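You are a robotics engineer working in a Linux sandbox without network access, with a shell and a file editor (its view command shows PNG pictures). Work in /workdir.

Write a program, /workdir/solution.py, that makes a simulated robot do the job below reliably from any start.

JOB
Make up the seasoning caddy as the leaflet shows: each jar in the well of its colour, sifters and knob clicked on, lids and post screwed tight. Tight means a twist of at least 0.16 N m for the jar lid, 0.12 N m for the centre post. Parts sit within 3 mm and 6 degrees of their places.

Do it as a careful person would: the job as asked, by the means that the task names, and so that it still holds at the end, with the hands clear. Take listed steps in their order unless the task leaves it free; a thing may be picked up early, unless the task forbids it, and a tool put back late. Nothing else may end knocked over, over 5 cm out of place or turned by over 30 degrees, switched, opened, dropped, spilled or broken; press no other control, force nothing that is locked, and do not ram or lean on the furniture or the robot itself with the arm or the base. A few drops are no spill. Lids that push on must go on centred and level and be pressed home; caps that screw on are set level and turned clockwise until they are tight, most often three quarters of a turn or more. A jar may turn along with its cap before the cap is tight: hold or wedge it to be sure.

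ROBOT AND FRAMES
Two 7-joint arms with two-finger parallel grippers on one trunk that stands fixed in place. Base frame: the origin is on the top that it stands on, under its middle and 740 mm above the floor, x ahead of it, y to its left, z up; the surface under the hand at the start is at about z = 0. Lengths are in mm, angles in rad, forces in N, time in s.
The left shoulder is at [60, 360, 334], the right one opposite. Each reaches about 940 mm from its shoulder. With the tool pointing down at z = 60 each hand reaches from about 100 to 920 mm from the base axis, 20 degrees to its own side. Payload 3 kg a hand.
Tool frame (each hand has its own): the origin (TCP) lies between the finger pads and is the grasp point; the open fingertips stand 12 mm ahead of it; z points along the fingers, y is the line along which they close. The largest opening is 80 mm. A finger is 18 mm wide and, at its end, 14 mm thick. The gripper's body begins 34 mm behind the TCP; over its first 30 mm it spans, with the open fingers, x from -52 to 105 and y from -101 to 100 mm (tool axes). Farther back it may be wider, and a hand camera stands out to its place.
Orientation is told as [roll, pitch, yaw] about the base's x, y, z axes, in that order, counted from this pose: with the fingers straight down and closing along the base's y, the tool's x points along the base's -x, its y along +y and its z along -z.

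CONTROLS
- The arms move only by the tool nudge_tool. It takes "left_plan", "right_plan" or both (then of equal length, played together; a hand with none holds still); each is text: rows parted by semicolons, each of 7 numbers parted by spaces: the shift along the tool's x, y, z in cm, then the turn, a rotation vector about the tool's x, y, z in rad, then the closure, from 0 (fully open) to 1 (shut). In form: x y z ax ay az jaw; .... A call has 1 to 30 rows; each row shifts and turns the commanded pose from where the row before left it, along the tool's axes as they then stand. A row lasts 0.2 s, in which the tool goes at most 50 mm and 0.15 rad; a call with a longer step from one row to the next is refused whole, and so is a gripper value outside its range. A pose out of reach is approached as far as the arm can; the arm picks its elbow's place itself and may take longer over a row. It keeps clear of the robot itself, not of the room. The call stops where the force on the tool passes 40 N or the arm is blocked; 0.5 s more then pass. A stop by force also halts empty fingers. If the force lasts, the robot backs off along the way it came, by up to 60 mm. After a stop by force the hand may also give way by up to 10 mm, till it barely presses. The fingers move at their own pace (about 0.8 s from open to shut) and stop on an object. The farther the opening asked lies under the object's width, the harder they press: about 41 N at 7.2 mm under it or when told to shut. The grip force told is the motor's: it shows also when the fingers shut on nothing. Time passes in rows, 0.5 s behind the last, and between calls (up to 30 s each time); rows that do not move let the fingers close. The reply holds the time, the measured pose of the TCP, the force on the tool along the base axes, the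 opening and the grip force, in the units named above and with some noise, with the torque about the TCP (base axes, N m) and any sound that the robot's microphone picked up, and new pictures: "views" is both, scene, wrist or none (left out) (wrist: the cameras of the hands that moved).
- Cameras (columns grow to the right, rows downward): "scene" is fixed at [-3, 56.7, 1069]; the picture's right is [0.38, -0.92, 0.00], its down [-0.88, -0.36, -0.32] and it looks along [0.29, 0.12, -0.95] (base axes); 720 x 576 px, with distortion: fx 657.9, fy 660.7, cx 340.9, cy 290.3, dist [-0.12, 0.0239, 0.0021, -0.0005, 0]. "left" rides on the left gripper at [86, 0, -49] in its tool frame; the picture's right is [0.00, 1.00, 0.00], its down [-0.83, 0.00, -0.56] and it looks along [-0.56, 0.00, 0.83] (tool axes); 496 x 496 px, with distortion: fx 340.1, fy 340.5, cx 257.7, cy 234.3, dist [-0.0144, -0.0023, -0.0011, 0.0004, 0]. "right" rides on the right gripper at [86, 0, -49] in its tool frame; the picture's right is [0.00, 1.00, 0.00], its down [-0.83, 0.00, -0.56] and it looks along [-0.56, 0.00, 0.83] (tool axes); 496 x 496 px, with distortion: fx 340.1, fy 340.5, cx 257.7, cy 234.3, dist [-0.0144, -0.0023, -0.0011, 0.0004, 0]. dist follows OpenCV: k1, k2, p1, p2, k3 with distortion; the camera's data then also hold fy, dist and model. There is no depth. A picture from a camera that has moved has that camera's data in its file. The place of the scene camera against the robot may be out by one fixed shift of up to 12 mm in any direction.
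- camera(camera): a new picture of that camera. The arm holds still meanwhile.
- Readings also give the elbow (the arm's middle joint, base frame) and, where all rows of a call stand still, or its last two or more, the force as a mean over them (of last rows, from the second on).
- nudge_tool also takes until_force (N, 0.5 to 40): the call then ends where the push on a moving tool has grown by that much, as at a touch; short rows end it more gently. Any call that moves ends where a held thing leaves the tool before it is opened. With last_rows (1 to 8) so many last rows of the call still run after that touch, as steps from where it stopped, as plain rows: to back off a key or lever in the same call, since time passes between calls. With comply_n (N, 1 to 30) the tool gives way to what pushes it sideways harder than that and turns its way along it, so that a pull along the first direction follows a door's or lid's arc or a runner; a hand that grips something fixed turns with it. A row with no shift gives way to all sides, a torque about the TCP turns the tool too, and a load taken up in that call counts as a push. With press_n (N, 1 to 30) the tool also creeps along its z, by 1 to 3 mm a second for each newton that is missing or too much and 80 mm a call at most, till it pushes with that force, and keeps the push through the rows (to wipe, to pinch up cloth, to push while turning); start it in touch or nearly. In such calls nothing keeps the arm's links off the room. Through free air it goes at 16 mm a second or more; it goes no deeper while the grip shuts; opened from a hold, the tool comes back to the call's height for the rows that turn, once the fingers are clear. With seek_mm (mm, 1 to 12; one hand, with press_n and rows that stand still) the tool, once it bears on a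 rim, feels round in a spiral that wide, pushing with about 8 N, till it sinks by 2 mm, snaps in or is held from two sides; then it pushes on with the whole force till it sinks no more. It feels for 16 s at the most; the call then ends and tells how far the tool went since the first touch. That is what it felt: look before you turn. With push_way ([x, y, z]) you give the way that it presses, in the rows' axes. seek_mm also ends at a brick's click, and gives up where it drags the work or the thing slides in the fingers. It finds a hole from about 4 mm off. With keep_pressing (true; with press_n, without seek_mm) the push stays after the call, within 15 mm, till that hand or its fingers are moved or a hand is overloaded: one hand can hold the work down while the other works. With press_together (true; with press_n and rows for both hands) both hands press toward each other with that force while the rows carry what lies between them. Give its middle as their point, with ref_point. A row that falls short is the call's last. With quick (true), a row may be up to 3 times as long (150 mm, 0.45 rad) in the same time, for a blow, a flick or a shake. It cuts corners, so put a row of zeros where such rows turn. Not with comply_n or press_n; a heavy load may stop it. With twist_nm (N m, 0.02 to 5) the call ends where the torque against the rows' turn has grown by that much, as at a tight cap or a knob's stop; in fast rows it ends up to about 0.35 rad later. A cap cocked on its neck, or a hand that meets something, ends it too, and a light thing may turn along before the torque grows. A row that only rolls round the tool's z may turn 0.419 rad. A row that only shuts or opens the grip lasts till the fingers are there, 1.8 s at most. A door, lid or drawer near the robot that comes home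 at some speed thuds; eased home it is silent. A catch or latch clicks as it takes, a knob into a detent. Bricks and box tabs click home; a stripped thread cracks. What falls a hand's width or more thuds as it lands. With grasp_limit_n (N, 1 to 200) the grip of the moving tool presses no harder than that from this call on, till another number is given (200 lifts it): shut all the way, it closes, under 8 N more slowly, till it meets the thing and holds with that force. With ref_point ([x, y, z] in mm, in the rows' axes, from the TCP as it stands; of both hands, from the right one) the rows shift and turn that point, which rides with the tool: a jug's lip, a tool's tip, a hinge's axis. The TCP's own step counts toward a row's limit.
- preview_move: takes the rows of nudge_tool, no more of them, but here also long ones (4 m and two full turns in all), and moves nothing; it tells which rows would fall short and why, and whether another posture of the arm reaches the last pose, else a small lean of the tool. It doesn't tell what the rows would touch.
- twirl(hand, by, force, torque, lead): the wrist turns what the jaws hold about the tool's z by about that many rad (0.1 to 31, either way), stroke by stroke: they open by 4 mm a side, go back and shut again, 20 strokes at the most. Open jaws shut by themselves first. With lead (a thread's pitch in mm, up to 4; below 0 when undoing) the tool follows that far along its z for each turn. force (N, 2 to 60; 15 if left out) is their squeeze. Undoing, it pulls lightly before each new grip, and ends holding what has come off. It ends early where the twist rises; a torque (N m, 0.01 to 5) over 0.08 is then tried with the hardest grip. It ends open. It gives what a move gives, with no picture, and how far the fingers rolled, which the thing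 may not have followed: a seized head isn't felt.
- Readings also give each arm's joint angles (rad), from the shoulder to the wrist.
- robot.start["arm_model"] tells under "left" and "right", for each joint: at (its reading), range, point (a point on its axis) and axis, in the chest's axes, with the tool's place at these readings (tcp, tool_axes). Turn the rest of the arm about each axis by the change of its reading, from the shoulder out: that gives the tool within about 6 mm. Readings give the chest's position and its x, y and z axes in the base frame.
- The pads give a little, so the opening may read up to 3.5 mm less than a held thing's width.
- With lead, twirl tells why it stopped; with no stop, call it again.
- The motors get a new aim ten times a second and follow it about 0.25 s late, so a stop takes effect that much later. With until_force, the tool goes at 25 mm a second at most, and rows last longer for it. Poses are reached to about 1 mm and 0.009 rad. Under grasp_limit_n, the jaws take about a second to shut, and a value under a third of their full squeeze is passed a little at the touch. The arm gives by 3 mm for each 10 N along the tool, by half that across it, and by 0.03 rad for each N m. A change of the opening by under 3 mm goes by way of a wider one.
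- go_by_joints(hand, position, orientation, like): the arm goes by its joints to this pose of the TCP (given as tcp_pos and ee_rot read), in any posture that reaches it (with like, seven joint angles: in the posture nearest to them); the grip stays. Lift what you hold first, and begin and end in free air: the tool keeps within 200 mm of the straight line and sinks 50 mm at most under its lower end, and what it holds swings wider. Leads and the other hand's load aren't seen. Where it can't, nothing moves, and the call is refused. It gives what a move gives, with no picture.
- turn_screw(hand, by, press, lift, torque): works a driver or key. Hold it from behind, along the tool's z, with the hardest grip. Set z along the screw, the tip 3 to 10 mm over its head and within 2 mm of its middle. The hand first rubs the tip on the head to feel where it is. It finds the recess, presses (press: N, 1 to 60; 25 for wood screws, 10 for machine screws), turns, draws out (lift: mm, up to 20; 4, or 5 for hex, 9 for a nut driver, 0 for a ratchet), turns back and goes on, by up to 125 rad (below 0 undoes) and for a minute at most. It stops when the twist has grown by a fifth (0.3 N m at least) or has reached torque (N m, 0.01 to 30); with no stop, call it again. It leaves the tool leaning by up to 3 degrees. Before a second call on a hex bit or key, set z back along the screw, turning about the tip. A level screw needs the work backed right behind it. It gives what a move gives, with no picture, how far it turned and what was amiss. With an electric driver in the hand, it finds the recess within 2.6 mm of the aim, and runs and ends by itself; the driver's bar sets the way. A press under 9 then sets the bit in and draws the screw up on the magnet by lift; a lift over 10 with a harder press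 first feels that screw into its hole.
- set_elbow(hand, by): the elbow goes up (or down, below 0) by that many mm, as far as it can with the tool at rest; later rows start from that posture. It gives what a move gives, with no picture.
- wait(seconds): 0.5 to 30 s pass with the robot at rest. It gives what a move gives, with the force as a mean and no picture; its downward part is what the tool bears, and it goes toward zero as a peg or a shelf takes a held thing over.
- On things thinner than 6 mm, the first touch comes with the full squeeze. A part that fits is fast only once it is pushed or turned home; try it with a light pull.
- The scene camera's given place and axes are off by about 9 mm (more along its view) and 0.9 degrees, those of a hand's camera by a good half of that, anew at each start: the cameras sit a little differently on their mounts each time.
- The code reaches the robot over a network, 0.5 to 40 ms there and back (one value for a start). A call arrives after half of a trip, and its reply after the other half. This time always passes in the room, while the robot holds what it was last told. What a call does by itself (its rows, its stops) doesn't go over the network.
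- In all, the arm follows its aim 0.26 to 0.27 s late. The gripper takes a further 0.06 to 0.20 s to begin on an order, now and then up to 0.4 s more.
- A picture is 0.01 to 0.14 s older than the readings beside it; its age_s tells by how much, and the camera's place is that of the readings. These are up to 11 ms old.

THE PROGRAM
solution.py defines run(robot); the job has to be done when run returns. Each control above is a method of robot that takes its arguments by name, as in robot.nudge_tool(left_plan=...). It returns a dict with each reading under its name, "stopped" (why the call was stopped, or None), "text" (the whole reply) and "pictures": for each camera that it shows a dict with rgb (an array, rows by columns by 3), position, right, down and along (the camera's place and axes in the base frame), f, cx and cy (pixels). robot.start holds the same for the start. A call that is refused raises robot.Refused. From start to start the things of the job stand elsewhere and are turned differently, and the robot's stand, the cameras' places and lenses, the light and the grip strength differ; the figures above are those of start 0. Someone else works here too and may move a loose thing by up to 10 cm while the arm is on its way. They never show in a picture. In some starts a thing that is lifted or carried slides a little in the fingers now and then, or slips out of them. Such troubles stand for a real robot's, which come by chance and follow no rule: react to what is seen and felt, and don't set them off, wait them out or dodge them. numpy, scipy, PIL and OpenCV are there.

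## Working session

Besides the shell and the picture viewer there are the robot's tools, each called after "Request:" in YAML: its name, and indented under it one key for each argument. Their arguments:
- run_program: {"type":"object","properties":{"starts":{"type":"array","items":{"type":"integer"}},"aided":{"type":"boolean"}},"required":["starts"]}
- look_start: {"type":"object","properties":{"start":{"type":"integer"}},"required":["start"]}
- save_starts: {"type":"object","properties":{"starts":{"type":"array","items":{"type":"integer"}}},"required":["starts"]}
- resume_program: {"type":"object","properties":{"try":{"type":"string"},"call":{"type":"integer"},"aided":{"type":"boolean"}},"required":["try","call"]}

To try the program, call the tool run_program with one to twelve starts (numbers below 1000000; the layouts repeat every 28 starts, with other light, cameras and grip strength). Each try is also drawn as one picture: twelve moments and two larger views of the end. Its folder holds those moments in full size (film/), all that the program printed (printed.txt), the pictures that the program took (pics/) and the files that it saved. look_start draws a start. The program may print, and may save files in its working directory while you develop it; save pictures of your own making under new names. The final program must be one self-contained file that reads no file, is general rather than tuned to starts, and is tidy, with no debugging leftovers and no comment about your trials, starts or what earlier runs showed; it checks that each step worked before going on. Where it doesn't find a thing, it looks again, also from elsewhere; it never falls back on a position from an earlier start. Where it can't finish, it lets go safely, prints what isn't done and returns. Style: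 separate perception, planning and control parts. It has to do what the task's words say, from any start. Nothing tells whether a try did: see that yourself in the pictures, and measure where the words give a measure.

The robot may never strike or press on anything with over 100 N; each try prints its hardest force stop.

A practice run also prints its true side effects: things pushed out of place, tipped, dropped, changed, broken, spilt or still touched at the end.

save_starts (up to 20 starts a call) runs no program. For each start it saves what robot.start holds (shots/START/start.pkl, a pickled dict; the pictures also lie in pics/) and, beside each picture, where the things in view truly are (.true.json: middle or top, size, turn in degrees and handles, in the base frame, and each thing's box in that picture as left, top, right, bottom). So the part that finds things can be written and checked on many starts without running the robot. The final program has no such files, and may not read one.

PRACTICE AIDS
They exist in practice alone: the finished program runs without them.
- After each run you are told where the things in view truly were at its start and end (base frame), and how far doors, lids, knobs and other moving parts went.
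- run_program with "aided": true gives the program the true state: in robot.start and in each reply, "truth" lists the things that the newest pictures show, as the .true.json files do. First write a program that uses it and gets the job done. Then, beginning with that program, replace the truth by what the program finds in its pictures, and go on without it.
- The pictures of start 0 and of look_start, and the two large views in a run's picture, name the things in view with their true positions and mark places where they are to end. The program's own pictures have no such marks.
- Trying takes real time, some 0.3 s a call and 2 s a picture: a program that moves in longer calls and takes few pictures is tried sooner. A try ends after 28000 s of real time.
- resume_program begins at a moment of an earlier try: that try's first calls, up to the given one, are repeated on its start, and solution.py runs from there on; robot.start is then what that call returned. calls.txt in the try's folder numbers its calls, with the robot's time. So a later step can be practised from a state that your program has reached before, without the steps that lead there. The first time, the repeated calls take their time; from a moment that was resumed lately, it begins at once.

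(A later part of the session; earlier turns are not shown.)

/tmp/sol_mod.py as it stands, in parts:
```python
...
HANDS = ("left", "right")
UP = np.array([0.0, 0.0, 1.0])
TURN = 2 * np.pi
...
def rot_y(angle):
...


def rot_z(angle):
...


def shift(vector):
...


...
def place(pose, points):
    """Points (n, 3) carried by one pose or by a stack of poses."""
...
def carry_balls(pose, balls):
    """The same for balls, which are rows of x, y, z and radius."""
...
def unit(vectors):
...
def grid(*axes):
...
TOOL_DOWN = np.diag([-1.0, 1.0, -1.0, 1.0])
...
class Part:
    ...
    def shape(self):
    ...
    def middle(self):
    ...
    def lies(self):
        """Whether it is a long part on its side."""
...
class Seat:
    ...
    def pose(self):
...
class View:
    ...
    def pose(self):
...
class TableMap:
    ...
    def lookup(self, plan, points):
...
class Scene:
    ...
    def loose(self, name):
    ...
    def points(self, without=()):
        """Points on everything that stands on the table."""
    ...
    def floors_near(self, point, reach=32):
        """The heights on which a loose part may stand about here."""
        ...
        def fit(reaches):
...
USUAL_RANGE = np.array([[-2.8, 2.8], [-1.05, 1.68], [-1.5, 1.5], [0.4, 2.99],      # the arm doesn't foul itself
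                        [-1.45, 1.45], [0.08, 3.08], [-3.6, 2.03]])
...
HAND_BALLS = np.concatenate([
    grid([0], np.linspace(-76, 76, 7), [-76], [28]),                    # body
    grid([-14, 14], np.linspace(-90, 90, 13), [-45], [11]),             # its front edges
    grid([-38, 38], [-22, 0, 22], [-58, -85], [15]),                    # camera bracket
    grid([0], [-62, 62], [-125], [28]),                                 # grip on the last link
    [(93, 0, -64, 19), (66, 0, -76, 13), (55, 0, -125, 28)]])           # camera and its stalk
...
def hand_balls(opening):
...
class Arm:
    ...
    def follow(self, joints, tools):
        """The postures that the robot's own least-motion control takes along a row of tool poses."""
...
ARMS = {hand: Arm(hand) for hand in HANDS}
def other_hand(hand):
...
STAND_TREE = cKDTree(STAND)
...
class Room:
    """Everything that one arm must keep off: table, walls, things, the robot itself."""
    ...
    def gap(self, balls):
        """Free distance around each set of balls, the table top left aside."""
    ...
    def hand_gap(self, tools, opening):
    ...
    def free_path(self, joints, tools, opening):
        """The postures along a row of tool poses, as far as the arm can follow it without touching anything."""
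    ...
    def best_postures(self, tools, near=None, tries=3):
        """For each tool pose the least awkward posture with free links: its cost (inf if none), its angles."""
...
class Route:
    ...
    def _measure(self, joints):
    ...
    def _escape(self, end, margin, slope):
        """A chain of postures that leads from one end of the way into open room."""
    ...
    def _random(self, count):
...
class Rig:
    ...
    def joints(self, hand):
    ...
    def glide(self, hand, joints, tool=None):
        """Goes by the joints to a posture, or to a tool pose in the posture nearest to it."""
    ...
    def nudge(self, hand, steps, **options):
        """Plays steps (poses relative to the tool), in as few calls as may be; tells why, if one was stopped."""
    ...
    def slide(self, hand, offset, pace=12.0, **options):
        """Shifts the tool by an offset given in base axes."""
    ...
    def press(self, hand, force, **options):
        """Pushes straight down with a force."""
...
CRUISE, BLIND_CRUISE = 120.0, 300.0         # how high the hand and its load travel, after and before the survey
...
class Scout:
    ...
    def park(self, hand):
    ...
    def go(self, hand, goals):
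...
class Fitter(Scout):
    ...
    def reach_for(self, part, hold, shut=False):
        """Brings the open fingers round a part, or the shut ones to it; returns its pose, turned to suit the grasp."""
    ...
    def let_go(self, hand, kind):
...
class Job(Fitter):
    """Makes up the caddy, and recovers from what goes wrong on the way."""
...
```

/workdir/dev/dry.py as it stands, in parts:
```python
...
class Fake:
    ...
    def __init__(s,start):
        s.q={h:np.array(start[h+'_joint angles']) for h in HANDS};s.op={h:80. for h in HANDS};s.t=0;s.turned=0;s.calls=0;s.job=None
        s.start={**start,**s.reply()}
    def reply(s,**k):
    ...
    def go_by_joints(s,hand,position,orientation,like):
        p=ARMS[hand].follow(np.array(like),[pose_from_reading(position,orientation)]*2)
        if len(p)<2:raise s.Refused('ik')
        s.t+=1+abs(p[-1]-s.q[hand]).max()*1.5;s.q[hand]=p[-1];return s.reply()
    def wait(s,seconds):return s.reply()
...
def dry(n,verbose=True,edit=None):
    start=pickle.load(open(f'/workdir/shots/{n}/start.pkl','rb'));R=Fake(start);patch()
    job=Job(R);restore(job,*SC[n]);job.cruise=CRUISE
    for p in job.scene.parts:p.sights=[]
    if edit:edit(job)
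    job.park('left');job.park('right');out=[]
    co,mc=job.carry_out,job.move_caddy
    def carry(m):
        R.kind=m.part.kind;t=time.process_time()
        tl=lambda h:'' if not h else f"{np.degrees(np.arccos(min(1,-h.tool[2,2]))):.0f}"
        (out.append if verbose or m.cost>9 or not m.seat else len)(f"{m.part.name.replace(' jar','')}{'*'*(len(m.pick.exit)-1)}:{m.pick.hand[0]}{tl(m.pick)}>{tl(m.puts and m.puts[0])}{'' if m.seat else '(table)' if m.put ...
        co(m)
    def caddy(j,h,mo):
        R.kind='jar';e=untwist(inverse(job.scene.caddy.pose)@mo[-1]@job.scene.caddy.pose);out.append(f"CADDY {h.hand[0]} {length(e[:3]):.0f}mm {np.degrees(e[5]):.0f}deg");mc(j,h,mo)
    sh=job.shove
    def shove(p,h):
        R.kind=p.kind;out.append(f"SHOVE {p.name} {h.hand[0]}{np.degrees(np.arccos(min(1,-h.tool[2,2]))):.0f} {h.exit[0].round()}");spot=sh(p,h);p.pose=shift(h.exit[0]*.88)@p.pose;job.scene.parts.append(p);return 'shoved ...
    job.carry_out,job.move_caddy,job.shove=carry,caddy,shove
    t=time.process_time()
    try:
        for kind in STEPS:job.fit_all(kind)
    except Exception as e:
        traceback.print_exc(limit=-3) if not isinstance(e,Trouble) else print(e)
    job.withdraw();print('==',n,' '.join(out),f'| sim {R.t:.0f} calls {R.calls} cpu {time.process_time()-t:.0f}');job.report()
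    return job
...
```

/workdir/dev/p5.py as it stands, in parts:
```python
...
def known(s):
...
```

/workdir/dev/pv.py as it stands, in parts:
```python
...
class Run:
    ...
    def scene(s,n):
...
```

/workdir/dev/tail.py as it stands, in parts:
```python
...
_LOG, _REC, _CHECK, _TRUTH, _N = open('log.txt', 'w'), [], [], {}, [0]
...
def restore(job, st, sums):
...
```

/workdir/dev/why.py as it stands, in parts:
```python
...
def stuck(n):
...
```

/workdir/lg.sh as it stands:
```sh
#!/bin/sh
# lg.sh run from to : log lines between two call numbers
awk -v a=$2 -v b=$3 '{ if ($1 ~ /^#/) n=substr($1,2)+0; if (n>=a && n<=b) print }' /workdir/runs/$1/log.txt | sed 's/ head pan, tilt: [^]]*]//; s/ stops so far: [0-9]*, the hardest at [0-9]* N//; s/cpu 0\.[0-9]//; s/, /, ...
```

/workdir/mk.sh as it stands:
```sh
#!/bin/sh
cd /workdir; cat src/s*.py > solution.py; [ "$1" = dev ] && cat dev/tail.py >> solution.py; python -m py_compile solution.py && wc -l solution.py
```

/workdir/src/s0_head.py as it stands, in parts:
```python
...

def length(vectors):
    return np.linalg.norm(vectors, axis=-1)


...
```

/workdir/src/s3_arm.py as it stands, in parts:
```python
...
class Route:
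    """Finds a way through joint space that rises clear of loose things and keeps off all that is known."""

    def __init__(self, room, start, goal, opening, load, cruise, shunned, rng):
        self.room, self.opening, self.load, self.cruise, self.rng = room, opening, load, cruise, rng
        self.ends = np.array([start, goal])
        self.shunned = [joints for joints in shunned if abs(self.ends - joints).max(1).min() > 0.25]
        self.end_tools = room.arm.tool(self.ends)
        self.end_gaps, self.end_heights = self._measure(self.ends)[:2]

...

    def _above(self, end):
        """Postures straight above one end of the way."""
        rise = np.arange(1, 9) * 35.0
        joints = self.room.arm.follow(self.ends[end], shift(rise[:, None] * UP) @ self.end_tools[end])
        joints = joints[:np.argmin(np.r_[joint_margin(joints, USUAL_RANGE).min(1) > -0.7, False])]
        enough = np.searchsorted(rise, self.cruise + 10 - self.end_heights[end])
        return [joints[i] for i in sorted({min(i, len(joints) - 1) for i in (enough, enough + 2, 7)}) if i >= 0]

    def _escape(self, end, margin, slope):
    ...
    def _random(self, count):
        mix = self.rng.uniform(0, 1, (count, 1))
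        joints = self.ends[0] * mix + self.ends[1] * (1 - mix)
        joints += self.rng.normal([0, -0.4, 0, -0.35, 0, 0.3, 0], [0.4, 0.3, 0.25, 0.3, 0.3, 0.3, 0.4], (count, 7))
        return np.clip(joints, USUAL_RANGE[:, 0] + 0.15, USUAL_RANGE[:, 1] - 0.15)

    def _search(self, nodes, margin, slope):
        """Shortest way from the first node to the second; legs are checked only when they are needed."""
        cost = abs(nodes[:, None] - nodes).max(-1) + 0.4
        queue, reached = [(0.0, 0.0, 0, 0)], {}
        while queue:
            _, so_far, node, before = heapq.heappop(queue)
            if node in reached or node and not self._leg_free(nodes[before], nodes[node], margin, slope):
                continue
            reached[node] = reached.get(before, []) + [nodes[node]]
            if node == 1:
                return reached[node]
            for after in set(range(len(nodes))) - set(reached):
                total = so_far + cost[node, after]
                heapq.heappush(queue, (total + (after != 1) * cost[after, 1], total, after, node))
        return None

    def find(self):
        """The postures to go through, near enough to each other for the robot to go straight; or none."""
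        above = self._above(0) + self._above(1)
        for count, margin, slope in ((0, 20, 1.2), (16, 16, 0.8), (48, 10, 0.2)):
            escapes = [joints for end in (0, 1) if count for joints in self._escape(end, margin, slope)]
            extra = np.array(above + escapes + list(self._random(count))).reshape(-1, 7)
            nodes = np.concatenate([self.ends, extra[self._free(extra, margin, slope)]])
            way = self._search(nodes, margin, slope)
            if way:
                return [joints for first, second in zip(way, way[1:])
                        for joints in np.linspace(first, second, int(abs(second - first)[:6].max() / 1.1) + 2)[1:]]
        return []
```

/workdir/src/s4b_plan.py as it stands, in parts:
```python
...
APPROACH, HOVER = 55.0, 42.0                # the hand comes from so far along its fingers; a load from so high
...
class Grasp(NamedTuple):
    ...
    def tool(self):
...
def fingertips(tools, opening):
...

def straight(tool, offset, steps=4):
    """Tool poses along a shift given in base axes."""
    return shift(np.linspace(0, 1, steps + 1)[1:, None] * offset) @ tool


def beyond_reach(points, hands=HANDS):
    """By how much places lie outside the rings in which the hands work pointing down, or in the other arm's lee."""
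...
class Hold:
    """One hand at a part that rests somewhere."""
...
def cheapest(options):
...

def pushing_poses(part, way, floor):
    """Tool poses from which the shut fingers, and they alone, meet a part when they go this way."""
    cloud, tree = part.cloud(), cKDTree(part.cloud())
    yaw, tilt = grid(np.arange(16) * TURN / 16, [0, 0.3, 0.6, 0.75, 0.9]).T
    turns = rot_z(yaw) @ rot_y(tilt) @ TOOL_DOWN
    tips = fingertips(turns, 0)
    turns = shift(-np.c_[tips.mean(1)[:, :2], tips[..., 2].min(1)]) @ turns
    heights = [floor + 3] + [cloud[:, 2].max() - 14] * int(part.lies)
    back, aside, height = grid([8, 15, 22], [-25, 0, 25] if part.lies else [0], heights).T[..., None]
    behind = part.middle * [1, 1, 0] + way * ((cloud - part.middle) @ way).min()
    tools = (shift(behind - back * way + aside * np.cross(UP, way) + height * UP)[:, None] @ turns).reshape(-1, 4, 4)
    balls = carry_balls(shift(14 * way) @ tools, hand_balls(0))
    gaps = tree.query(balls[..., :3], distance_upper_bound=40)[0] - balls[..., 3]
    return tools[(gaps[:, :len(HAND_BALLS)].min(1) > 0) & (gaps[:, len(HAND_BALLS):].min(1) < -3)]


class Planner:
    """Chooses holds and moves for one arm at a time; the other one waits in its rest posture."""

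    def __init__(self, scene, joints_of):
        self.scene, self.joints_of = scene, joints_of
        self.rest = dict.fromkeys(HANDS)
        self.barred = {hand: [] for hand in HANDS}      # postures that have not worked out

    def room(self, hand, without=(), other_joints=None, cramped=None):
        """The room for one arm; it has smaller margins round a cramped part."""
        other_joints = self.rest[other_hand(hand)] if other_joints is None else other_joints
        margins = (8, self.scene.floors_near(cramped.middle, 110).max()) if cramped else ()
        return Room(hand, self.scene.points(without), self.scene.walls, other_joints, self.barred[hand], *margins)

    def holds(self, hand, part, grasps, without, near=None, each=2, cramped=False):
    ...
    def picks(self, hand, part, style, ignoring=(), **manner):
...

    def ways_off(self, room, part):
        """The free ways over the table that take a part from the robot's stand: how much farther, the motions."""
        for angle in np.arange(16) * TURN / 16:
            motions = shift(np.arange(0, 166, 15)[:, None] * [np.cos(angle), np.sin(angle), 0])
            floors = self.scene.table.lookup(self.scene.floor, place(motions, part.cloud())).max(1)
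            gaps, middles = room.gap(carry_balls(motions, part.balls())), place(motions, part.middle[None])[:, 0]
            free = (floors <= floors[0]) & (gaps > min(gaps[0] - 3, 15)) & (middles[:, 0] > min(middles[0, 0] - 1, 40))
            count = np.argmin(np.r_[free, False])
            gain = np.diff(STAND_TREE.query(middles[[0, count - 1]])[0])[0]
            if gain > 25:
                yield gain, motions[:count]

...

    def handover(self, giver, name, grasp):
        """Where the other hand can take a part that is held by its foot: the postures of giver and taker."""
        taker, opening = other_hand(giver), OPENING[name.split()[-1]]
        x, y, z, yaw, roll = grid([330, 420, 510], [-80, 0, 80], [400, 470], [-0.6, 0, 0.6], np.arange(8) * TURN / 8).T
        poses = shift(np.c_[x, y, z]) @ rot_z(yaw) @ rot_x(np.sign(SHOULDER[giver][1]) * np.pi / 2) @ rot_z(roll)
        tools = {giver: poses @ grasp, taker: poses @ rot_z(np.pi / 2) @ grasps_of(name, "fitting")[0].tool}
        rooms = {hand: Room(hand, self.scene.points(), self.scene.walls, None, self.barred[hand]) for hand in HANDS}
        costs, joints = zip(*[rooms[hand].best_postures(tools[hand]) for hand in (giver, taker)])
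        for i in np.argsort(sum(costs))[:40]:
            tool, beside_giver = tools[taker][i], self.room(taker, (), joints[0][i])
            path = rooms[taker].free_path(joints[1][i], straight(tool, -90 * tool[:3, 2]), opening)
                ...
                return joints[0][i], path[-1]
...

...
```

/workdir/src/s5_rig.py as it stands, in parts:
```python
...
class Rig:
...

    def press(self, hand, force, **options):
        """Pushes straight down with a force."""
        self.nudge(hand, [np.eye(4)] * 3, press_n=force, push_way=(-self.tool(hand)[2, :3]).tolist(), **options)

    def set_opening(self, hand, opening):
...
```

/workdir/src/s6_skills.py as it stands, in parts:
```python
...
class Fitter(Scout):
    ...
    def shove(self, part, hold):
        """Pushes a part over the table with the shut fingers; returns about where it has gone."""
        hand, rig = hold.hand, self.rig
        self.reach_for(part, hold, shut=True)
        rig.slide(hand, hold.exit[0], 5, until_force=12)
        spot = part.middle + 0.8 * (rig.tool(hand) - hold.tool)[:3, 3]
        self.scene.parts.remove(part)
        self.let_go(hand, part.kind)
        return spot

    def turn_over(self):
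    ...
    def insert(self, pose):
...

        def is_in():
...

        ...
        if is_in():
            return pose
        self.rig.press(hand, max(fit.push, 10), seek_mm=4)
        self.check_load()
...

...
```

```bash
cd /workdir; export OMP_NUM_THREADS=1 OPENBLAS_NUM_THREADS=1; cat > dev/e1.py <<'E'
from dev.ed import sub
# low routes
sub('s4b_plan', '''def straight(tool, offset, steps=4):
    """Tool poses along a shift given in base axes."""
    return shift(np.linspace(0, 1, steps + 1)[1:, None] * offset) @ tool


''', '')
sub('s0_head', '''def length(vectors):''', '''def straight(pose, offset, steps=4):
    """Poses along a shift given in base axes."""
    return shift(np.linspace(0, 1, steps + 1)[1:, None] * offset) @ pose


def length(vectors):''')
sub('s3_arm', '''    """Finds a way through joint space that rises clear of loose things and keeps off all that is known."""''',
    '''    """Finds a way through joint space that rises just clear of loose things and keeps off all that is known."""''')
sub('s3_arm', '''    def _above(self, end):
        """Postures straight above one end of the way."""
''', '''    def _levelled(self, joints, heights):
        """These postures with the hand raised or lowered to some heights, as far as it will go."""
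        _, now, tools = self._measure(joints)
        return [posture for start, tool, rise in zip(joints, tools, heights - now)
                for posture in self.room.arm.follow(start, straight(tool, rise * UP))[-1:]]

    def _above(self, end, most):
        """Postures straight above one end of the way."""
''')
sub('s3_arm', '''        return [joints[i] for i in sorted({min(i, len(joints) - 1) for i in (enough, enough + 2, 7)}) if i >= 0]
''', '''        return [joints[i] for i in sorted({min(i, len(joints) - 1) for i in (enough, enough + 2, 7)[:most]}) if i >= 0]
''')
sub('s3_arm', '''        return np.clip(joints, USUAL_RANGE[:, 0] + 0.15, USUAL_RANGE[:, 1] - 0.15)
''', '''        joints = np.clip(joints, USUAL_RANGE[:, 0] + 0.15, USUAL_RANGE[:, 1] - 0.15)
        return [*joints[::3], *self._levelled(joints, self.cruise + self.rng.uniform(20, 180, count))]
''')
sub('s3_arm', '''        cost = abs(nodes[:, None] - nodes).max(-1) + 0.4
''', '''        needless_rise = np.maximum(0, self._measure(nodes)[1] - max(self.cruise, *self.end_heights) - 30)
        cost = abs(nodes[:, None] - nodes).max(-1) + 0.4 + needless_rise / (400 if self.load is None else 100)
''')
sub('s3_arm', '''        above = self._above(0) + self._above(1)
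        for count, margin, slope in ((0, 20, 1.2), (16, 16, 0.8), (48, 10, 0.2)):
            escapes = [joints for end in (0, 1) if count for joints in self._escape(end, margin, slope)]
            extra = np.array(above + escapes + list(self._random(count))).reshape(-1, 7)
''', '''        between = self._levelled(np.linspace(*self.ends, 7)[1:-1], self.cruise + 40)
        for count, margin, slope in ((0, 20, 1.2), (16, 16, 0.8), (48, 10, 0.2)):
            above = [joints for end in (0, 1) for joints in self._above(end, 3 if count else 2)]
            escapes = [joints for end in (0, 1) if count for joints in self._escape(end, margin, slope)]
            extra = np.array(between + above + escapes + self._random(count)).reshape(-1, 7)
''')
# shove
s=open('src/s4b_plan.py').read()
a=s.index('def pushing_poses');b=s.index('class Planner:')
s=s[:a]+'''def fingertip_poses(points):
    """Tool poses, turned and tilted in many ways, that have the lowest edge of the shut fingers at these points."""
    yaw, tilt = grid(np.arange(16) * TURN / 16, [0, 0.3, 0.6, 0.75, 0.9]).T
    turns = rot_z(yaw) @ rot_y(tilt) @ TOOL_DOWN @ shift(-np.c_[-9 * np.sign(tilt), 0 * tilt, 12 + 0 * tilt])
    return (shift(points)[:, None] @ turns).reshape(-1, 4, 4)


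def pushing_poses(part, way, floor):
    """Tool poses from which the shut fingers, and they alone, meet a part when they go this way."""
    cloud, across = part.cloud(), np.cross(UP, way)
    rear = cloud[np.argmin(cloud @ way)] - part.middle
    back, aside = grid([4, 10, 16, 22, 28], [0, 0.6, 1] if part.lies else [0]).T[..., None]
    tools = fingertip_poses(np.r_[part.middle[:2], floor + 3] + (rear @ way - back) * way
                            + aside * (rear @ across) * across)
    balls = carry_balls(shift(14 * way) @ tools, hand_balls(0))
    gaps = cKDTree(cloud).query(balls[..., :3], distance_upper_bound=40)[0] - balls[..., 3]
    return tools[(gaps[:, :len(HAND_BALLS)].min(1) > 0) & (gaps[:, len(HAND_BALLS):].min(1) < -3)]


def dragging_poses(part):
    """Tool poses with the shut fingers just over the top of a part, if that is low and flat enough to drag it by."""
    flat = part.kind in ("lid", "sifter") or part.lies and part.shape.square
    offsets = np.array([[0], [-20], [12]] if part.lies else [[0]] * flat).reshape(-1, 1) * part.pose[:3, 2]
    return fingertip_poses(np.r_[part.middle[:2], part.cloud()[:, 2].max() + 5] + offsets[:3 * flat])


'''+s[b:]
a=s.index('    def ways_off');b=s.index('    def handover')
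s=s[:a]+'''    def ways_off(self, part):
        """Free ways over the table, as rows of motions, that take a part out of its corner; the best first."""
        room, ways = self.room(HANDS[0], [part], cramped=part), []
        style = "across" if part.lies else "foot" if part.pose[2, 2] < 0 else "wide"
        for angle in np.arange(16) * TURN / 16:
            motions = shift(np.arange(0, 166, 15)[:, None] * [np.cos(angle), np.sin(angle), 0])
            floors = self.scene.table.lookup(self.scene.floor, place(motions, part.cloud())).max(1)
            gaps, middles = room.gap(carry_balls(motions, part.balls())), place(motions, part.middle[None])[:, 0]
            free = (floors <= floors[0]) & (gaps > min(gaps[0] - 3, 15)) & (middles[:, 0] > min(middles[0, 0] - 1, 40))
            openness = np.minimum(STAND_TREE.query(middles)[0], (room.walls[:2] - middles[:, :2]).min(1) + 60)
            for end in {min(end, np.argmin(np.r_[free, False]) - 1) for end in (4, 7, 11)} - {-1, 0, 1}:
                there = Part(part.name, motions[end] @ part.pose)
                in_reach = any(self.picks(hand, there, style, [part], each=1) for hand in HANDS)
                ways.append((openness[end] - openness[0] + in_reach * (200 - 8 * end), motions[:end + 1]))
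        return [motions for worth, motions in sorted(ways, key=lambda way: -way[0]) if worth > 25]

    def shove(self, part):
        """A hold from which the shut fingers can drag or push a part that no hand can grip out of its corner."""
        floor = self.scene.floors_near(part.middle, 60).max()
        rooms = {hand: [self.room(hand, without, cramped=part) for without in ([part], ())] for hand in HANDS}
        ways = self.ways_off(part)
        for motions, drag in [*product(ways, [True]), *product(ways, [False])]:
            holds, offset = [], motions[-1, :3, 3]
            poses = dragging_poses(part) if drag else pushing_poses(part, unit(offset), floor)
            for hand, (room, beside) in rooms.items():
                tools = poses[(beside.hand_gap(poses, 0) > 2.5) & (room.hand_gap(motions[-1] @ poses, 0) > 2.5)]
                costs, postures = beside.best_postures(tools, self.joints_of(hand))
                costs += 5 * abs(tools[:, 2, 2] + 0.9)
                for i in np.argsort(costs)[:min(np.isfinite(costs).sum(), 6)]:
                    back = straight(np.eye(4), -APPROACH * tools[i, :3, 2])
                    before = beside.free_path(postures[i], back @ tools[i], 0)
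                    after = room.free_path(postures[i], np.concatenate([motions, back @ motions[-1]]) @ tools[i], 0)
                    if len(before) == 4 and len(after) == len(motions) + 4:
                        holds.append(Hold(hand, None, part.pose, tools[i], postures[i], before[-1], [offset],
                                          after[-1], costs[i]))
            if holds:
                return cheapest(holds)
        return None

'''+s[b:]
open('src/s4b_plan.py','w').write(s)
sub('s4b_plan', '''        """The room for one arm; it has smaller margins round a cramped part."""
        other_joints = self.rest[other_hand(hand)] if other_joints is None else other_joints
        margins = (8, self.scene.floors_near(cramped.middle, 110).max()) if cramped else ()
        return Room(hand, self.scene.points(without), self.scene.walls, other_joints, self.barred[hand], *margins)
''', '''        """The room for one arm.  It has smaller margins round a cramped part, and no wall where that lies."""
        other_joints = self.rest[other_hand(hand)] if other_joints is None else other_joints
        walls, margins = self.scene.walls, ()
        if cramped:
            walls = np.maximum(walls, np.r_[cramped.cloud()[:, :2].max(0) + 9, -np.inf])
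            margins = (8, self.scene.floors_near(cramped.middle, 110).max())
        return Room(hand, self.scene.points(without), walls, other_joints, self.barred[hand], *margins)
''')
sub('s6_skills', '''        """Pushes a part over the table with the shut fingers; returns about where it has gone."""
        hand, rig = hold.hand, self.rig
        self.reach_for(part, hold, shut=True)
        rig.slide(hand, hold.exit[0], 5, until_force=12)
        spot = part.middle + 0.8 * (rig.tool(hand) - hold.tool)[:3, 3]
        self.scene.parts.remove(part)
        self.let_go(hand, part.kind)
        return spot
''', '''        """Drags or pushes a part over the table with the shut fingers; returns about where it has gone."""
        hand, rig = hold.hand, self.rig
        on_top = fingertips(hold.tool, 0)[:, 2].min() > part.cloud()[:, 2].max()
        self.reach_for(part, hold, shut=True)
        if on_top:
            rig.slide(hand, -12 * UP, 1.5, until_force=3)
        rig.slide(hand, hold.exit[0], 4, **rig.pressing(hand, 6) if on_top else {"until_force": 12})
        spot = part.middle + 0.8 * (rig.tool(hand) - hold.tool)[:3, 3]
        self.scene.parts.remove(part)
        rig.slide(hand, -APPROACH * rig.tool(hand)[:3, 2], 8)
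        return spot
''')
sub('s5_rig', '''    def press(self, hand, force, **options):
        """Pushes straight down with a force."""
        self.nudge(hand, [np.eye(4)] * 3, press_n=force, push_way=(-self.tool(hand)[2, :3]).tolist(), **options)
''', '''    def pressing(self, hand, force):
        """The options that make a move push straight down with a force."""
        return {"press_n": force, "push_way": (-self.tool(hand)[2, :3]).tolist()}

    def feel_in(self, hand, force):
        """Pushes down and feels round for a way in."""
        self.nudge(hand, [np.eye(4)] * 3, seek_mm=4, **self.pressing(hand, force))
''')
sub('s6_skills', '''self.rig.press(hand, max(fit.push, 10), seek_mm=4)''', '''self.rig.feel_in(hand, max(fit.push, 10))''')
sub('dev/dry', '''        s.t+=1+abs(p[-1]-s.q[hand]).max()*1.5;s.q[hand]=p[-1];return s.reply()''',
 '''        if s.job and s.job.load:s.tops.setdefault(id(s.job.load),[s.job.load]).append(ARMS[hand].tool(np.linspace(s.q[hand],p[-1],6))[:,2,3].max())
        s.t+=1+abs(p[-1]-s.q[hand]).max()*1.5;s.q[hand]=p[-1];return s.reply()''')
sub('dev/dry', 's.calls=0;s.job=None','s.calls=0;s.job=None;s.tops={}')
sub('dev/dry', "job=Job(R);restore(job,*SC[n]);job.cruise=CRUISE","job=R.job=Job(R);restore(job,*SC[n]);job.cruise=CRUISE")
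sub('dev/dry', "cpu {time.process_time()-t:.0f}')","cpu {time.process_time()-t:.0f}','tops',np.percentile([max(v[1:]) for v in R.tops.values()],[50,75,90,100]).round())")
E
python -m dev.e1 && awk 'length>120{print FILENAME": "FNR}' src/*.py; cat > dev/c6.py <<'E'
from dev.re import *
from dev.why import stuck
p=fingertip_poses(np.zeros((1,3)));t=fingertips(p,0);print(abs(t[...,2].min(1)).max())
for f,c,name in (('024_start11',290,'yellow jar'),('024_start27',612,'post'),(16,0,'lid')):
    job=at(f,c) if c else stuck(f);S=job.scene;p=S.loose(name)[0];t=time.process_time()
    job.park('left');job.park('right')
    print([m[-1,:2,3].round().tolist() for m in job.planner.ways_off(p)][:12],time.process_time()-t)
    h=job.planner.shove(p);print(f,h and (h.hand,h.exit,fingertips(h.tool,0).mean(0)-p.middle,h.tool[:3,2].round(2),h.cost),time.process_time()-t)
E
python -m dev.c6
```

```text
0.0
[[105.0, 0.0], [55.0, 23.0], [60.0, 0.0], [83.0, 34.0], [165.0, 0.0], [32.0, 32.0]] 1.6515187559999998
024_start11 ('left', [array([105.,   0.,   0.])], array([-6.59, -0.  , 33.03]), array([-0.68,  0.  , -0.73]), np.float64(1.861269008141136)) 4.323295952
[[-0.0, -135.0], [-52.0, -125.0], [52.0, -125.0], [-0.0, -105.0], [-40.0, -97.0], [40.0, -97.0], [-117.0, -117.0], [117.0, -117.0], [-74.0, -74.0], [74.0, -74.0], [152.0, -63.0], [-152.0, -63.0]] 4.7200710400000006
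024_start27 None 18.637432119000003
[[75.0, 0.0], [60.0, 0.0], [69.0, 29.0], [74.0, 74.0], [69.0, -29.0], [55.0, 23.0], [55.0, -23.0], [63.0, -152.0], [74.0, -74.0], [40.0, 97.0], [42.0, 42.0], [42.0, -42.0]] 27.450689531000002
16 ('left', [array([75.,  0.,  0.])], array([-6.59,  0.  , 21.43]), array([-0.68,  0.  , -0.73]), np.float64(2.145633999306435)) 55.827125698
```

```bash
cd /workdir; export OMP_NUM_THREADS=1 OPENBLAS_NUM_THREADS=1; cat > dev/e1.py <<'E'
from dev.ed import sub
sub('s4b_plan', '''    cloud, across = part.cloud(), np.cross(UP, way)
    rear = cloud[np.argmin(cloud @ way)] - part.middle
    back, aside = grid([4, 10, 16, 22, 28], [0, 0.6, 1] if part.lies else [0]).T[..., None]
    tools = fingertip_poses(np.r_[part.middle[:2], floor + 3] + (rear @ way - back) * way
                            + aside * (rear @ across) * across)
''', '''    cloud, across = part.cloud(), np.cross(UP, way)
    ahead, beside = np.array([way, across]) @ (cloud - part.middle).T
    tips = [np.r_[part.middle[:2], floor + 3] + (ahead[near].min() - back) * way + aside * across
            for aside in (np.arange(-48, 49, 12) if part.lies else [0]) if (near := abs(beside - aside) < 8).any()
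            for back in (5, 12, 19, 26)]
    tools = fingertip_poses(np.array(tips))
''')
sub('s4b_plan', '''    flat = part.kind in ("lid", "sifter") or part.lies and part.shape.square
    offsets = np.array([[0], [-20], [12]] if part.lies else [[0]] * flat).reshape(-1, 1) * part.pose[:3, 2]
    return fingertip_poses(np.r_[part.middle[:2], part.cloud()[:, 2].max() + 5] + offsets[:3 * flat])
''', '''    offsets = {"lid": [0], "sifter": [0], "jar": [0, -20, 12] if part.lies else []}.get(part.kind, [])
    return fingertip_poses(np.r_[part.middle[:2], part.cloud()[:, 2].max() + 5] + np.outer(offsets, part.pose[:3, 2]))
''')
E
python -m dev.e1 && awk 'length>120{print FILENAME": "FNR}' src/*.py; sed -i "s/(('024_start11',290,'yellow jar'),('024_start27',612,'post'),(16,0,'lid'))/(('024_start27',612,'post'),)/" dev/c6.py; python -m dev.c6
```

```text
0.0
[[-0.0, -135.0], [-52.0, -125.0], [52.0, -125.0], [-0.0, -105.0], [-40.0, -97.0], [40.0, -97.0], [-117.0, -117.0], [117.0, -117.0], [-74.0, -74.0], [74.0, -74.0], [152.0, -63.0], [-152.0, -63.0]] 4.534599792
024_start27 ('left', [array([-152.44,  -63.14,    0.  ])], array([85.9 ,  2.67, -3.54]), array([-0.3 ,  0.72, -0.62]), np.float64(2.975242589596781)) 29.575246428
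```

```bash
cd /workdir; grep -n "ADVANCE\|refused" runs/024_start27/log.txt | tail -19 | cut -c1-60 | head -6;  grep "refused" runs/024_start27/log.txt | cut -c1-40; grep "ADVANCE\|refused" runs/024_start11/log.txt | cut -c1-40 | head -14; grep "^MOVE\|RECOVER" runs/024_start11/log.txt | cut -c1-120 | head -12
```

```text
738:ADVANCE lid at call 537
761:ADVANCE lid at call 554
814:ADVANCE post at call 594
833:ADVANCE post at call 608
839:ADVANCE post at call 612
841:ADVANCE post at call 612
  #139 go_by_joints go_by_joints was ref
ADVANCE jar at call 73
ADVANCE jar at call 123
ADVANCE jar at call 173
ADVANCE jar at call 196
ADVANCE jar at call 212
ADVANCE jar at call 225
ADVANCE jar at call 232
ADVANCE jar at call 236
ADVANCE jar at call 253
ADVANCE jar at call 255
ADVANCE jar at call 260
ADVANCE jar at call 275
  #281 go_by_joints go_by_joints was ref
ADVANCE jar at call 293
RECOVER a blue jar is nowhere to be seen
RECOVER a blue jar is nowhere to be seen
MOVE purple jar left from [400.5  76.8  55.6] to seat [375.6 -45.5  10.3] cost 2.7
MOVE green jar left from [356.3 212.9  55.6] to seat [ 380.  -130.1   10.3] cost 2.9
MOVE red jar left from [110.1   5.3  47.6] to table [324. 192.   8.] cost 8.8
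RECOVER the red jar is not where it was
MOVE red jar left from [110.5   5.6  47.7] to table [324. 192.   8.] cost 8.7
MOVE red jar left from [324.  192.   55.7] to seat [247.7 -94.5  10.4] cost 3.1
RECOVER the red jar is not where it was
MOVE red jar left from [331.8 192.   55.5] to seat [247.7 -94.5  10.4] cost 3.3
RECOVER no jar can be brought to its place
RECOVER no jar can be brought to its place
```

```bash
cd /workdir; echo "resume=('024_start27',612)" > dev/cfg.py; ./mk.sh dev; tail -5 runs/024_start27/calls.txt | cut -c1-100
```

```text
2779 solution.py
609 1281.0 s camera
610 1282.6 s go_by_joints
611 1282.7 s camera
612 1313.8 s go_by_joints
613 1315.4 s go_by_joints
```

Request:
resume_program:
  try: "024_start27"
  call: 611
  aided: true

```text
start 27: the simulator could not run this start; take another
```

Request:
resume_program:
  try: "024_start11"
  call: 73
  aided: true

```text
start 11: the program ran to its end; ended at 662 s after 41 calls; force stops 16, the hardest at 125 N; side effects: none; picture: runs/028_start11/film.png
truly, at the start (base frame, mm): caddy base middle [320.0, -91.0, 20.0], turned -87.0 degrees; paprika jar middle [110.0, 6.0, 48.0], turned -55.0 degrees; turmeric jar middle [201.0, 422.0, 22.0], turned 18.0 degrees; oregano jar middle [356.0, 213.0, 56.0], turned -96.0 degrees; garlic jar middle [333.0, 420.0, 48.0], turned -178.0 degrees; pepper jar middle [400.0, 77.0, 56.0], turned 55.0 degrees; sifter middle [397.0, -360.0, 13.0], turned -110.0 degrees; jar lid middle [310.0, -325.0, 19.0], turned 109.0 degrees; sifter middle [147.0, -121.0, 5.0], turned -67.0 degrees; sifter middle [548.0, -334.0, 5.0], turned -52.0 degrees; jar lid middle [404.0, -440.0, 19.0], turned 156.0 degrees; jar lid middle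 [121.0, -235.0, 11.0], turned -49.0 degrees; sifter middle [423.0, -255.0, 11.0], turned -98.0 degrees; jar lid middle [369.0, -558.0, 15.0], turned 139.0 degrees; centre post middle [60.0, 235.0, 69.0], turned 72.0 degrees; carrying knob middle [360.0, 318.0, 23.0], turned 164.0 degrees
truly, at the end (base frame, mm): caddy base middle [320.0, -91.0, 20.0], turned -87.0 degrees; paprika jar middle [110.0, 6.0, 48.0], turned -55.0 degrees; turmeric jar middle [201.0, 422.0, 22.0], turned 18.0 degrees; oregano jar middle [356.0, 213.0, 56.0], turned -96.0 degrees; garlic jar middle [333.0, 420.0, 48.0], turned -178.0 degrees; pepper jar middle [400.0, 77.0, 56.0], turned 55.0 degrees; sifter middle [397.0, -360.0, 13.0], turned -110.0 degrees; jar lid middle [310.0, -325.0, 19.0], turned 109.0 degrees; sifter middle [147.0, -121.0, 5.0], turned -67.0 degrees; jar lid middle [208.0, -414.0, 19.0], turned -180.0 degrees; sifter middle [548.0, -334.0, 5.0], turned -52.0 degrees; jar lid middle [404.0, -440.0, 19.0], turned 156.0 degrees; sifter middle [169.0, -587.0, 5.0], turned -54.0 degrees; jar lid middle [121.0, -235.0, 11.0], turned -49.0 degrees; sifter middle [423.0, -255.0, 11.0], turned -98.0 degrees; jar lid middle [369.0, -558.0, 15.0], turned 139.0 degrees
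Setback: the left arm met something
Setback: the left arm met something
Setback: the left arm met something
Setback: the left arm met something
Setback: the left arm met something
Setback: the left arm met something
Setback: the left arm met something
Setback: the left arm met something
Setback: the left arm met something
Setback: the left arm met something
Setback: the left arm met something
Setback: the left arm met something
Setback: the left arm met something
Setback: the left arm met something
Setback: the left arm met something
Setback: the left arm met something
Stopped: the post step was given up
While withdrawing: the left arm met something
Not fitted: 1 x post, 1 x knob
t 661.5 calls 653 cpu 501
```

```bash
cd /workdir; : > dev/cfg.py; ./lg.sh 028_start11 612 630 210 | sed 's/T=\[[^]]*\]//; s/(the readings are from after the stop)//'; grep -o "force passed its limit at [0-9]* N" runs/028_start11/log.txt | awk '{printf $6" "}'; ls runs | tail -4
```

```text
  #613 158.5 nudge1 l  p=[148.7,-125.0,92.9] e=[0,0,-1.05] F=[0,-0.2,1.0]  op=0.1 cpu 26.9
  #614 166.0 go_by l  p=[314.1,-11.2,239.4] e=[0.14,0.11,-1.43] F=[0.3,0.7,0]  op=0.1 cpu 5.8
  #615 167.8 go_by l  p=[592.7,497.6,280.6] e=[0.3,0.41,-0.71] F=[-0.5,-4.2,0.2]  op=0.1  stopped (left hand): force passed its limit at 84 N 
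  #616 169.8 go_by l  p=[314.2,-11.8,239.8] e=[0.14,0.1,-1.42] F=[0.2,0.4,-0.3]  op=0.1 
RECOVER the left arm met something
ADVANCE post at call 616
  #617 201.7 go_by l  p=[494.3,491.0,253.1] e=[0.04,0.53,-1.29] F=[-0.5,-5.7,-0.9]  op=0.1 cpu 39.8 stopped (left hand): force passed its limit at 44 N 
  #618 203.8 go_by l  p=[314.0,-12.5,239.8] e=[0.14,0.1,-1.42] F=[0.1,0,-0.3]  op=0.1 
RECOVER the left arm met something
ADVANCE post at call 618
  #619 234.9 go_by l  p=[638.0,488.6,321.6] e=[0.43,0.3,-1.0] F=[0.1,-4.8,0.4]  op=0.1 cpu 28.9 stopped (left hand): force passed its limit at 52 N 
  #620 237.2 go_by l  p=[313.5,-13.2,239.7] e=[0.14,0.1,-1.43] F=[0.1,0.3,-0.2]  op=0.1 
RECOVER the left arm met something
ADVANCE post at call 620
  #621 268.1 go_by l  p=[314.4,-13.5,275.6] e=[0.14,0.1,-1.43] F=[0.8,-0.1,-0.2]  op=0.1 cpu 43.4
  #622 269.9 go_by l  p=[699.8,487.3,335.4] e=[0.55,0.05,-0.26] F=[-0.8,-4.4,-0.2]  op=0.1  stopped (left hand): force passed its limit at 67 N 
  #623 271.7 go_by l  p=[314.0,-13.5,276.1] e=[0.15,0.1,-1.43] F=[0.6,0.3,0.3]  op=0.1 
RECOVER the left arm met something
ADVANCE post at call 623
  #624 303.2 go_by l  p=[462.1,312.3,307.1] e=[0.32,0.23,-0.57] F=[0.4,0.2,0.3]  op=0.1 cpu 34.6
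  #625 304.9 go_by l  p=[500.8,503.4,173.2] e=[0.26,0.51,-0.78] F=[0.6,-1.1,-0.3]  op=0.1  stopped (left hand): force passed its limit at 51 N 
  #626 306.5 go_by l  p=[462.0,311.9,306.4] e=[0.32,0.23,-0.57] F=[-0.3,0.3,-0.8]  op=0.1 
RECOVER the left arm met something
ADVANCE post at call 626
  #627 338.1 go_by l  p=[531.4,518.1,223.3] e=[0.53,0.55,-0.65] F=[-0.6,0.4,-0.2]  op=0.1 cpu 31.0 stopped (left hand): force passed its limit at 125 N (the readings are from after the stop
  #628 339.5 go_by l  p=[462.0,311.7,307.4] e=[0.33,0.23,-0.57] F=[0,0.8,-0.4]  op=0.1 
RECOVER the left arm met something
ADVANCE post at call 628
  #629 370.9 go_by l  p=[500.5,491.4,292.1] e=[0.32,0.55,-0.5] F=[-0.2,-0.3,-0.3]  op=0.1 cpu 30.1 stopped (left hand): force passed its limit at 54 N 
  #630 372.1 go_by l  p=[461.8,311.1,307.4] e=[0.33,0.23,-0.57] F=[-0.5,0.3,-0.5]  op=0.1 
RECOVER the left arm met something
ADVANCE post at call 630
84 44 52 67 51 125 54 89 40 40 40 96 40 40 40 40 025_start24
025_start4
026_start27
028_start11
```

```bash
cd /workdir; export OMP_NUM_THREADS=1 OPENBLAS_NUM_THREADS=1; cat > dev/e1.py <<'E'
from dev.ed import sub
sub('s0_head','''    """A step did not work out; the caller may look again and try another way."""
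''','''    """A step did not work out; the caller may look again and try another way."""


class Unsafe(Exception):
    """The job has to end, as going on might do harm."""
''')
sub('s6_skills','''                    self.bumps[hand].append(self.rig.joints(hand))
                    self.planner.barred[hand].append(goal)
                    self.rig.glide(hand, before)
                    raise
''','''                    self.planner.barred[hand].append(goal)
                    self.back_off(hand, before, joints)
                    raise
''')
sub('s6_skills','''    def travel(self, hand, goals):''','''    def back_off(self, hand, origin, aim):
        """Takes an arm back that has met something between two postures, and notes an obstacle there."""
        arm, here = ARMS[hand], self.rig.joints(hand)
        heading = unit((arm.tool(here + 0.05 * (aim - origin)) - arm.tool(here))[:3, 3])
        obstacle = place(arm.tool(here), HAND_BALLS[:, :3]) + 25 * heading
        self.scene.clutter = np.r_[self.scene.clutter, obstacle]
        self.bumps[hand].append(here)
        self.rig.glide(hand, origin)
        if sum(map(len, self.bumps.values())) > 2:
            raise Unsafe("the arms keep meeting things that were not seen")

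    def travel(self, hand, goals):''')
sub('s7_job','''            except Trouble as trouble:
                print(f"While withdrawing''','''            except (Trouble, Unsafe) as trouble:
                print(f"While withdrawing''')
sub('s7_job','''    except Trouble as trouble:
        print(f"Stopped''','''    except (Trouble, Unsafe) as trouble:
        print(f"Stopped''')
sub('dev/tail',"""        _N[0] = call
""","""        _N[0] = call
        assert all(abs(np.array(robot.start[h + '_joint angles']) - st['joints'][h]).max() < 0.05 for h in HANDS if h + '_joint angles' in robot.start), 'cfg does not match'
        if robot.start.get('truth') and 'caddy base' in [t['name'] for t in robot.start['truth']]:
            assert length(np.array(next(t['centre'] for t in robot.start['truth'] if t['name'] == 'caddy base'))[:2] - st['parts'][0][1][:2, 3]) < 30, 'cfg does not match'
""")
E
python -m dev.e1; echo "resume=('024_start27',612)" > dev/cfg.py; ./mk.sh dev; cat dev/cfg.py
```

```text
2796 solution.py
resume=('024_start27',612)
```

Request:
resume_program:
  try: "024_start27"
  call: 611
  aided: true

```text
start 27: the program ran to its end; ended at 1351 s after 13 calls; force stops 0; side effects: none; picture: runs/029_start27/film.png
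truly, at the start (base frame, mm): caddy base middle [338.0, 204.0, 20.0], turned -89.0 degrees; paprika jar middle [259.0, 528.0, 56.0], turned 137.0 degrees; turmeric jar middle [255.0, 390.0, 56.0], turned 179.0 degrees; oregano jar middle [463.0, 488.0, 22.0], turned -9.0 degrees; garlic jar middle [143.0, 630.0, 22.0], turned -67.0 degrees; pepper jar middle [259.0, 748.0, 48.0], turned -124.0 degrees; sifter middle [372.0, -192.0, 13.0], turned 160.0 degrees; jar lid middle [120.0, 161.0, 11.0], turned 160.0 degrees; sifter middle [140.0, 20.0, 5.0], turned -18.0 degrees; jar lid middle [323.0, -285.0, 11.0], turned -63.0 degrees; sifter middle [205.0, -138.0, 13.0], turned -24.0 degrees; jar lid middle [546.0, -48.0, 11.0], turned -77.0 degrees; sifter middle [220.0, -42.0, 13.0], turned -118.0 degrees; jar lid middle [276.0, -206.0, 19.0], turned -155.0 degrees; sifter middle [334.0, 12.0, 13.0], turned 39.0 degrees; jar lid middle [201.0, -297.0, 11.0], turned -91.0 degrees
truly, at the end (base frame, mm): caddy base middle [337.0, 204.0, 20.0], turned -90.0 degrees; oregano jar middle [395.0, 162.0, 58.0], turned -39.0 degrees; garlic jar middle [396.0, 247.0, 58.0], turned -145.0 degrees; jar lid middle [396.0, 247.0, 100.0], turned 64.0 degrees; jar lid middle [395.0, 162.0, 100.0], turned 96.0 degrees; centre post middle [270.0, 818.0, 14.0], turned -95.0 degrees; carrying knob middle [361.0, 596.0, 23.0], turned -124.0 degrees
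Setback: the post is not where it was
Setback: no post can be brought to its place
Setback: no post can be brought to its place
Setback: no post can be brought to its place
Setback: no post can be brought to its place
Setback: no post can be brought to its place
Setback: no post can be brought to its place
Setback: no post can be brought to its place
Setback: no post can be brought to its place
Setback: no post can be brought to its place
Setback: no post can be brought to its place
Setback: no post can be brought to its place
Setback: no post can be brought to its place
Setback: no post can be brought to its place
Setback: no post can be brought to its place
Setback: no post can be brought to its place
Stopped: the post step was given up
Not fitted: 1 x post, 1 x knob
t 1351.3 calls 625 cpu 570
```

```bash
cd /workdir; : > dev/cfg.py; ./lg.sh 029_start27 612 630 200 | sed 's/T=\[[^]]*\]//' | uniq | head -30; python - <<'E'
import cv2,glob,numpy as np
f=sorted(glob.glob('/workdir/runs/029_start27/pics/*.png'))[-3:];print(f)
cv2.imwrite('/tmp/a.jpg',np.hstack([cv2.imread(x) for x in f]))
E
```

```text
  #613 1298.9 nudge1 l  p=[314.4,696.1,160.1] e=[0,0.0,0.52] F=[-1.0,0.2,-0.1]  op=0.1 cpu 27.0
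  #614 1304.2 go_by l  p=[329.7,711.0,173.2] e=[0.12,0.34,-0.19] F=[0.3,-0.3,0.1]  op=0.1 cpu 3.3
  #615 1307.1 go_by l  p=[398.3,778.5,156.5] e=[0,0.9,-1.18] F=[-0.7,-0.1,0.5]  op=0.1 
  #616 1308.3 go_by l  p=[398.5,778.9,51.1] e=[0,0.9,-1.17] F=[-0.4,-0.5,-1.2]  op=0.1 
  #617 camera left 
CONFIRM post False grades [-0.32] moved [0. 0. 0.] at [292.8 824.4  13.6] err [22.8  6.4 -0.4] tilt 92:93
RECOVER the post is not where it was
ADVANCE post at call 617
  #618 1312.5 go_by l  p=[339.4,743.0,127.2] e=[0,0.9,-1.04] F=[1.1,0,-0.7]  op=0.1 cpu 2.9
  #619 camera left 
  #620 1314.1 go_by l  p=[378.2,738.5,95.6] e=[0.01,1.2,-0.78] F=[0.4,0.3,-0.4]  op=0.1 
  #621 camera left 
FIND post [[269.0,817.0,14.0]]
ADVANCE post at call 621
RECOVER no post can be brought to its place
ADVANCE post at call 621
RECOVER no post can be brought to its place
ADVANCE post at call 621
RECOVER no post can be brought to its place
ADVANCE post at call 621
RECOVER no post can be brought to its place
ADVANCE post at call 621
RECOVER no post can be brought to its place
ADVANCE post at call 621
RECOVER no post can be brought to its place
ADVANCE post at call 621
RECOVER no post can be brought to its place
ADVANCE post at call 621
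RECOVER no post can be brought to its place
ADVANCE post at call 621
['/workdir/runs/029_start27/pics/669_left.png', '/workdir/runs/029_start27/pics/671_left.png', '/workdir/runs/029_start27/pics/673_left.png']
```

View /tmp/a.jpg

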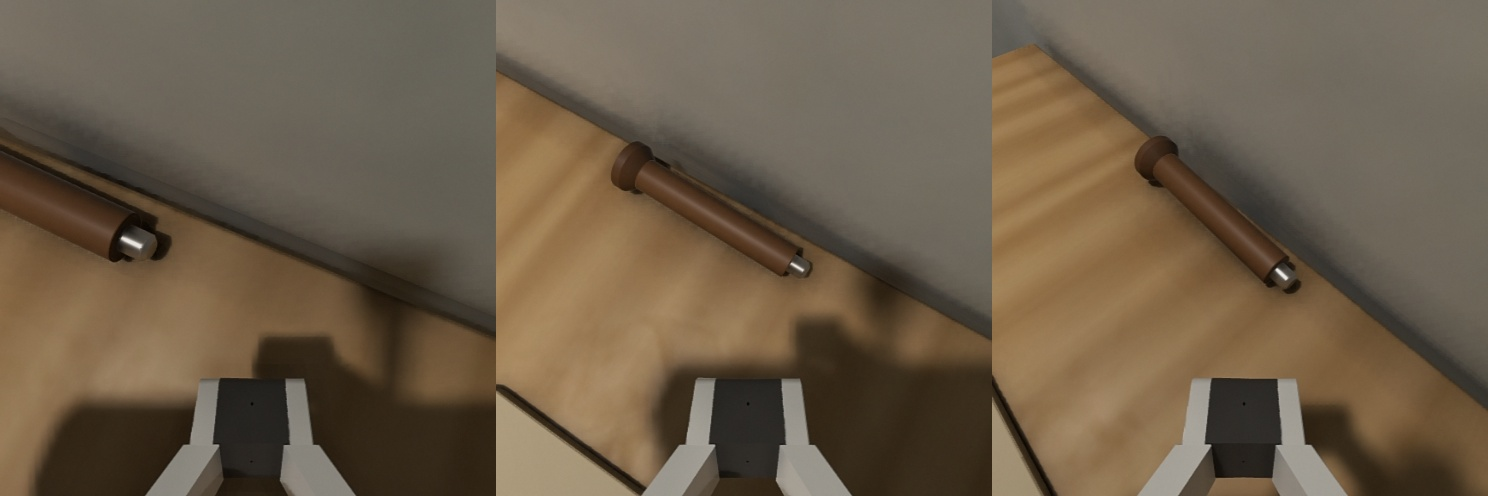

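```bash
cd /workdir; export OMP_NUM_THREADS=1 OPENBLAS_NUM_THREADS=1; cat > dev/c6.py <<'E'
from dev.re import *
job=at('029_start27',621);S=job.scene;pl=job.planner;part=p=S.loose('post')[0]
print(p.middle,p.pose[:3,2].round(2),p.cloud().max(0),S.walls,pl.rest)
floor=S.floors_near(part.middle,60).max()
room,beside=[pl.room('left',w,cramped=p) for w in ([p],())];print(room.walls,room.floor)
for motions in pl.ways_off(p):
    o=motions[-1,:3,3];poses=pushing_poses(p,unit(o),floor)
    a=beside.hand_gap(poses,0);b=room.hand_gap(motions[-1]@poses,0);tools=poses[(a>2.5)&(b>2.5)]
    c,q=beside.best_postures(tools,pl.joints_of('left'));res=[]
    for i in np.argsort(c)[:min(np.isfinite(c).sum(),6)]:
        back = straight(np.eye(4), -APPROACH * tools[i, :3, 2])
        res.append((len(beside.free_path(q[i],back@tools[i],0)),len(room.free_path(q[i],np.concatenate([motions,back@motions[-1]])@tools[i],0))-len(motions)))
    print(o[:2].round(),len(poses),a.max().round(1),(a>2.5).sum(),len(tools),np.isfinite(c).sum(),res)
E
python -m dev.c6
```

```text
[269.03 817.49  13.87] [ 1.   -0.03 -0.04] [337.41 836.26  33.43] [  780.   840. -1300.] {'left': array([-1.36, -0.69, -0.02,  2.35, -0.02,  1.48,  0.02]), 'right': array([-1.35, -0.69, -0.03,  2.35, -0.02,  1.48,  0.02])}
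[  780.     845.26 -1300.  ] 0.0
[  -0. -120.] 2004 -19.6 0 0 0 []
[ -52. -125.] 1890 -19.3 0 0 0 []
[  52. -125.] 1884 -20.8 0 0 0 []
[  -0. -105.] 2004 -19.6 0 0 0 []
[-40. -97.] 1890 -19.3 0 0 0 []
[ 40. -97.] 1884 -20.8 0 0 0 []
[-117. -117.] 1879 -10.1 0 0 0 []
[ 117. -117.] 1880 -14.0 0 0 0 []
[-74. -74.] 1879 -10.1 0 0 0 []
[ 74. -74.] 1880 -14.0 0 0 0 []
[152. -63.] 1735 5.8 1 1 0 []
[-152.  -63.] 1630 -0.2 0 0 0 []
[ -0. -60.] 2004 -19.6 0 0 0 []
[-23. -55.] 1890 -19.3 0 0 0 []
[ 23. -55.] 1884 -20.8 0 0 0 []
[-42. -42.] 1879 -10.1 0 0 0 []
[ 42. -42.] 1880 -14.0 0 0 0 []
[ 97. -40.] 1735 5.8 1 1 0 []
[-97. -40.] 1630 -0.2 0 0 0 []
```

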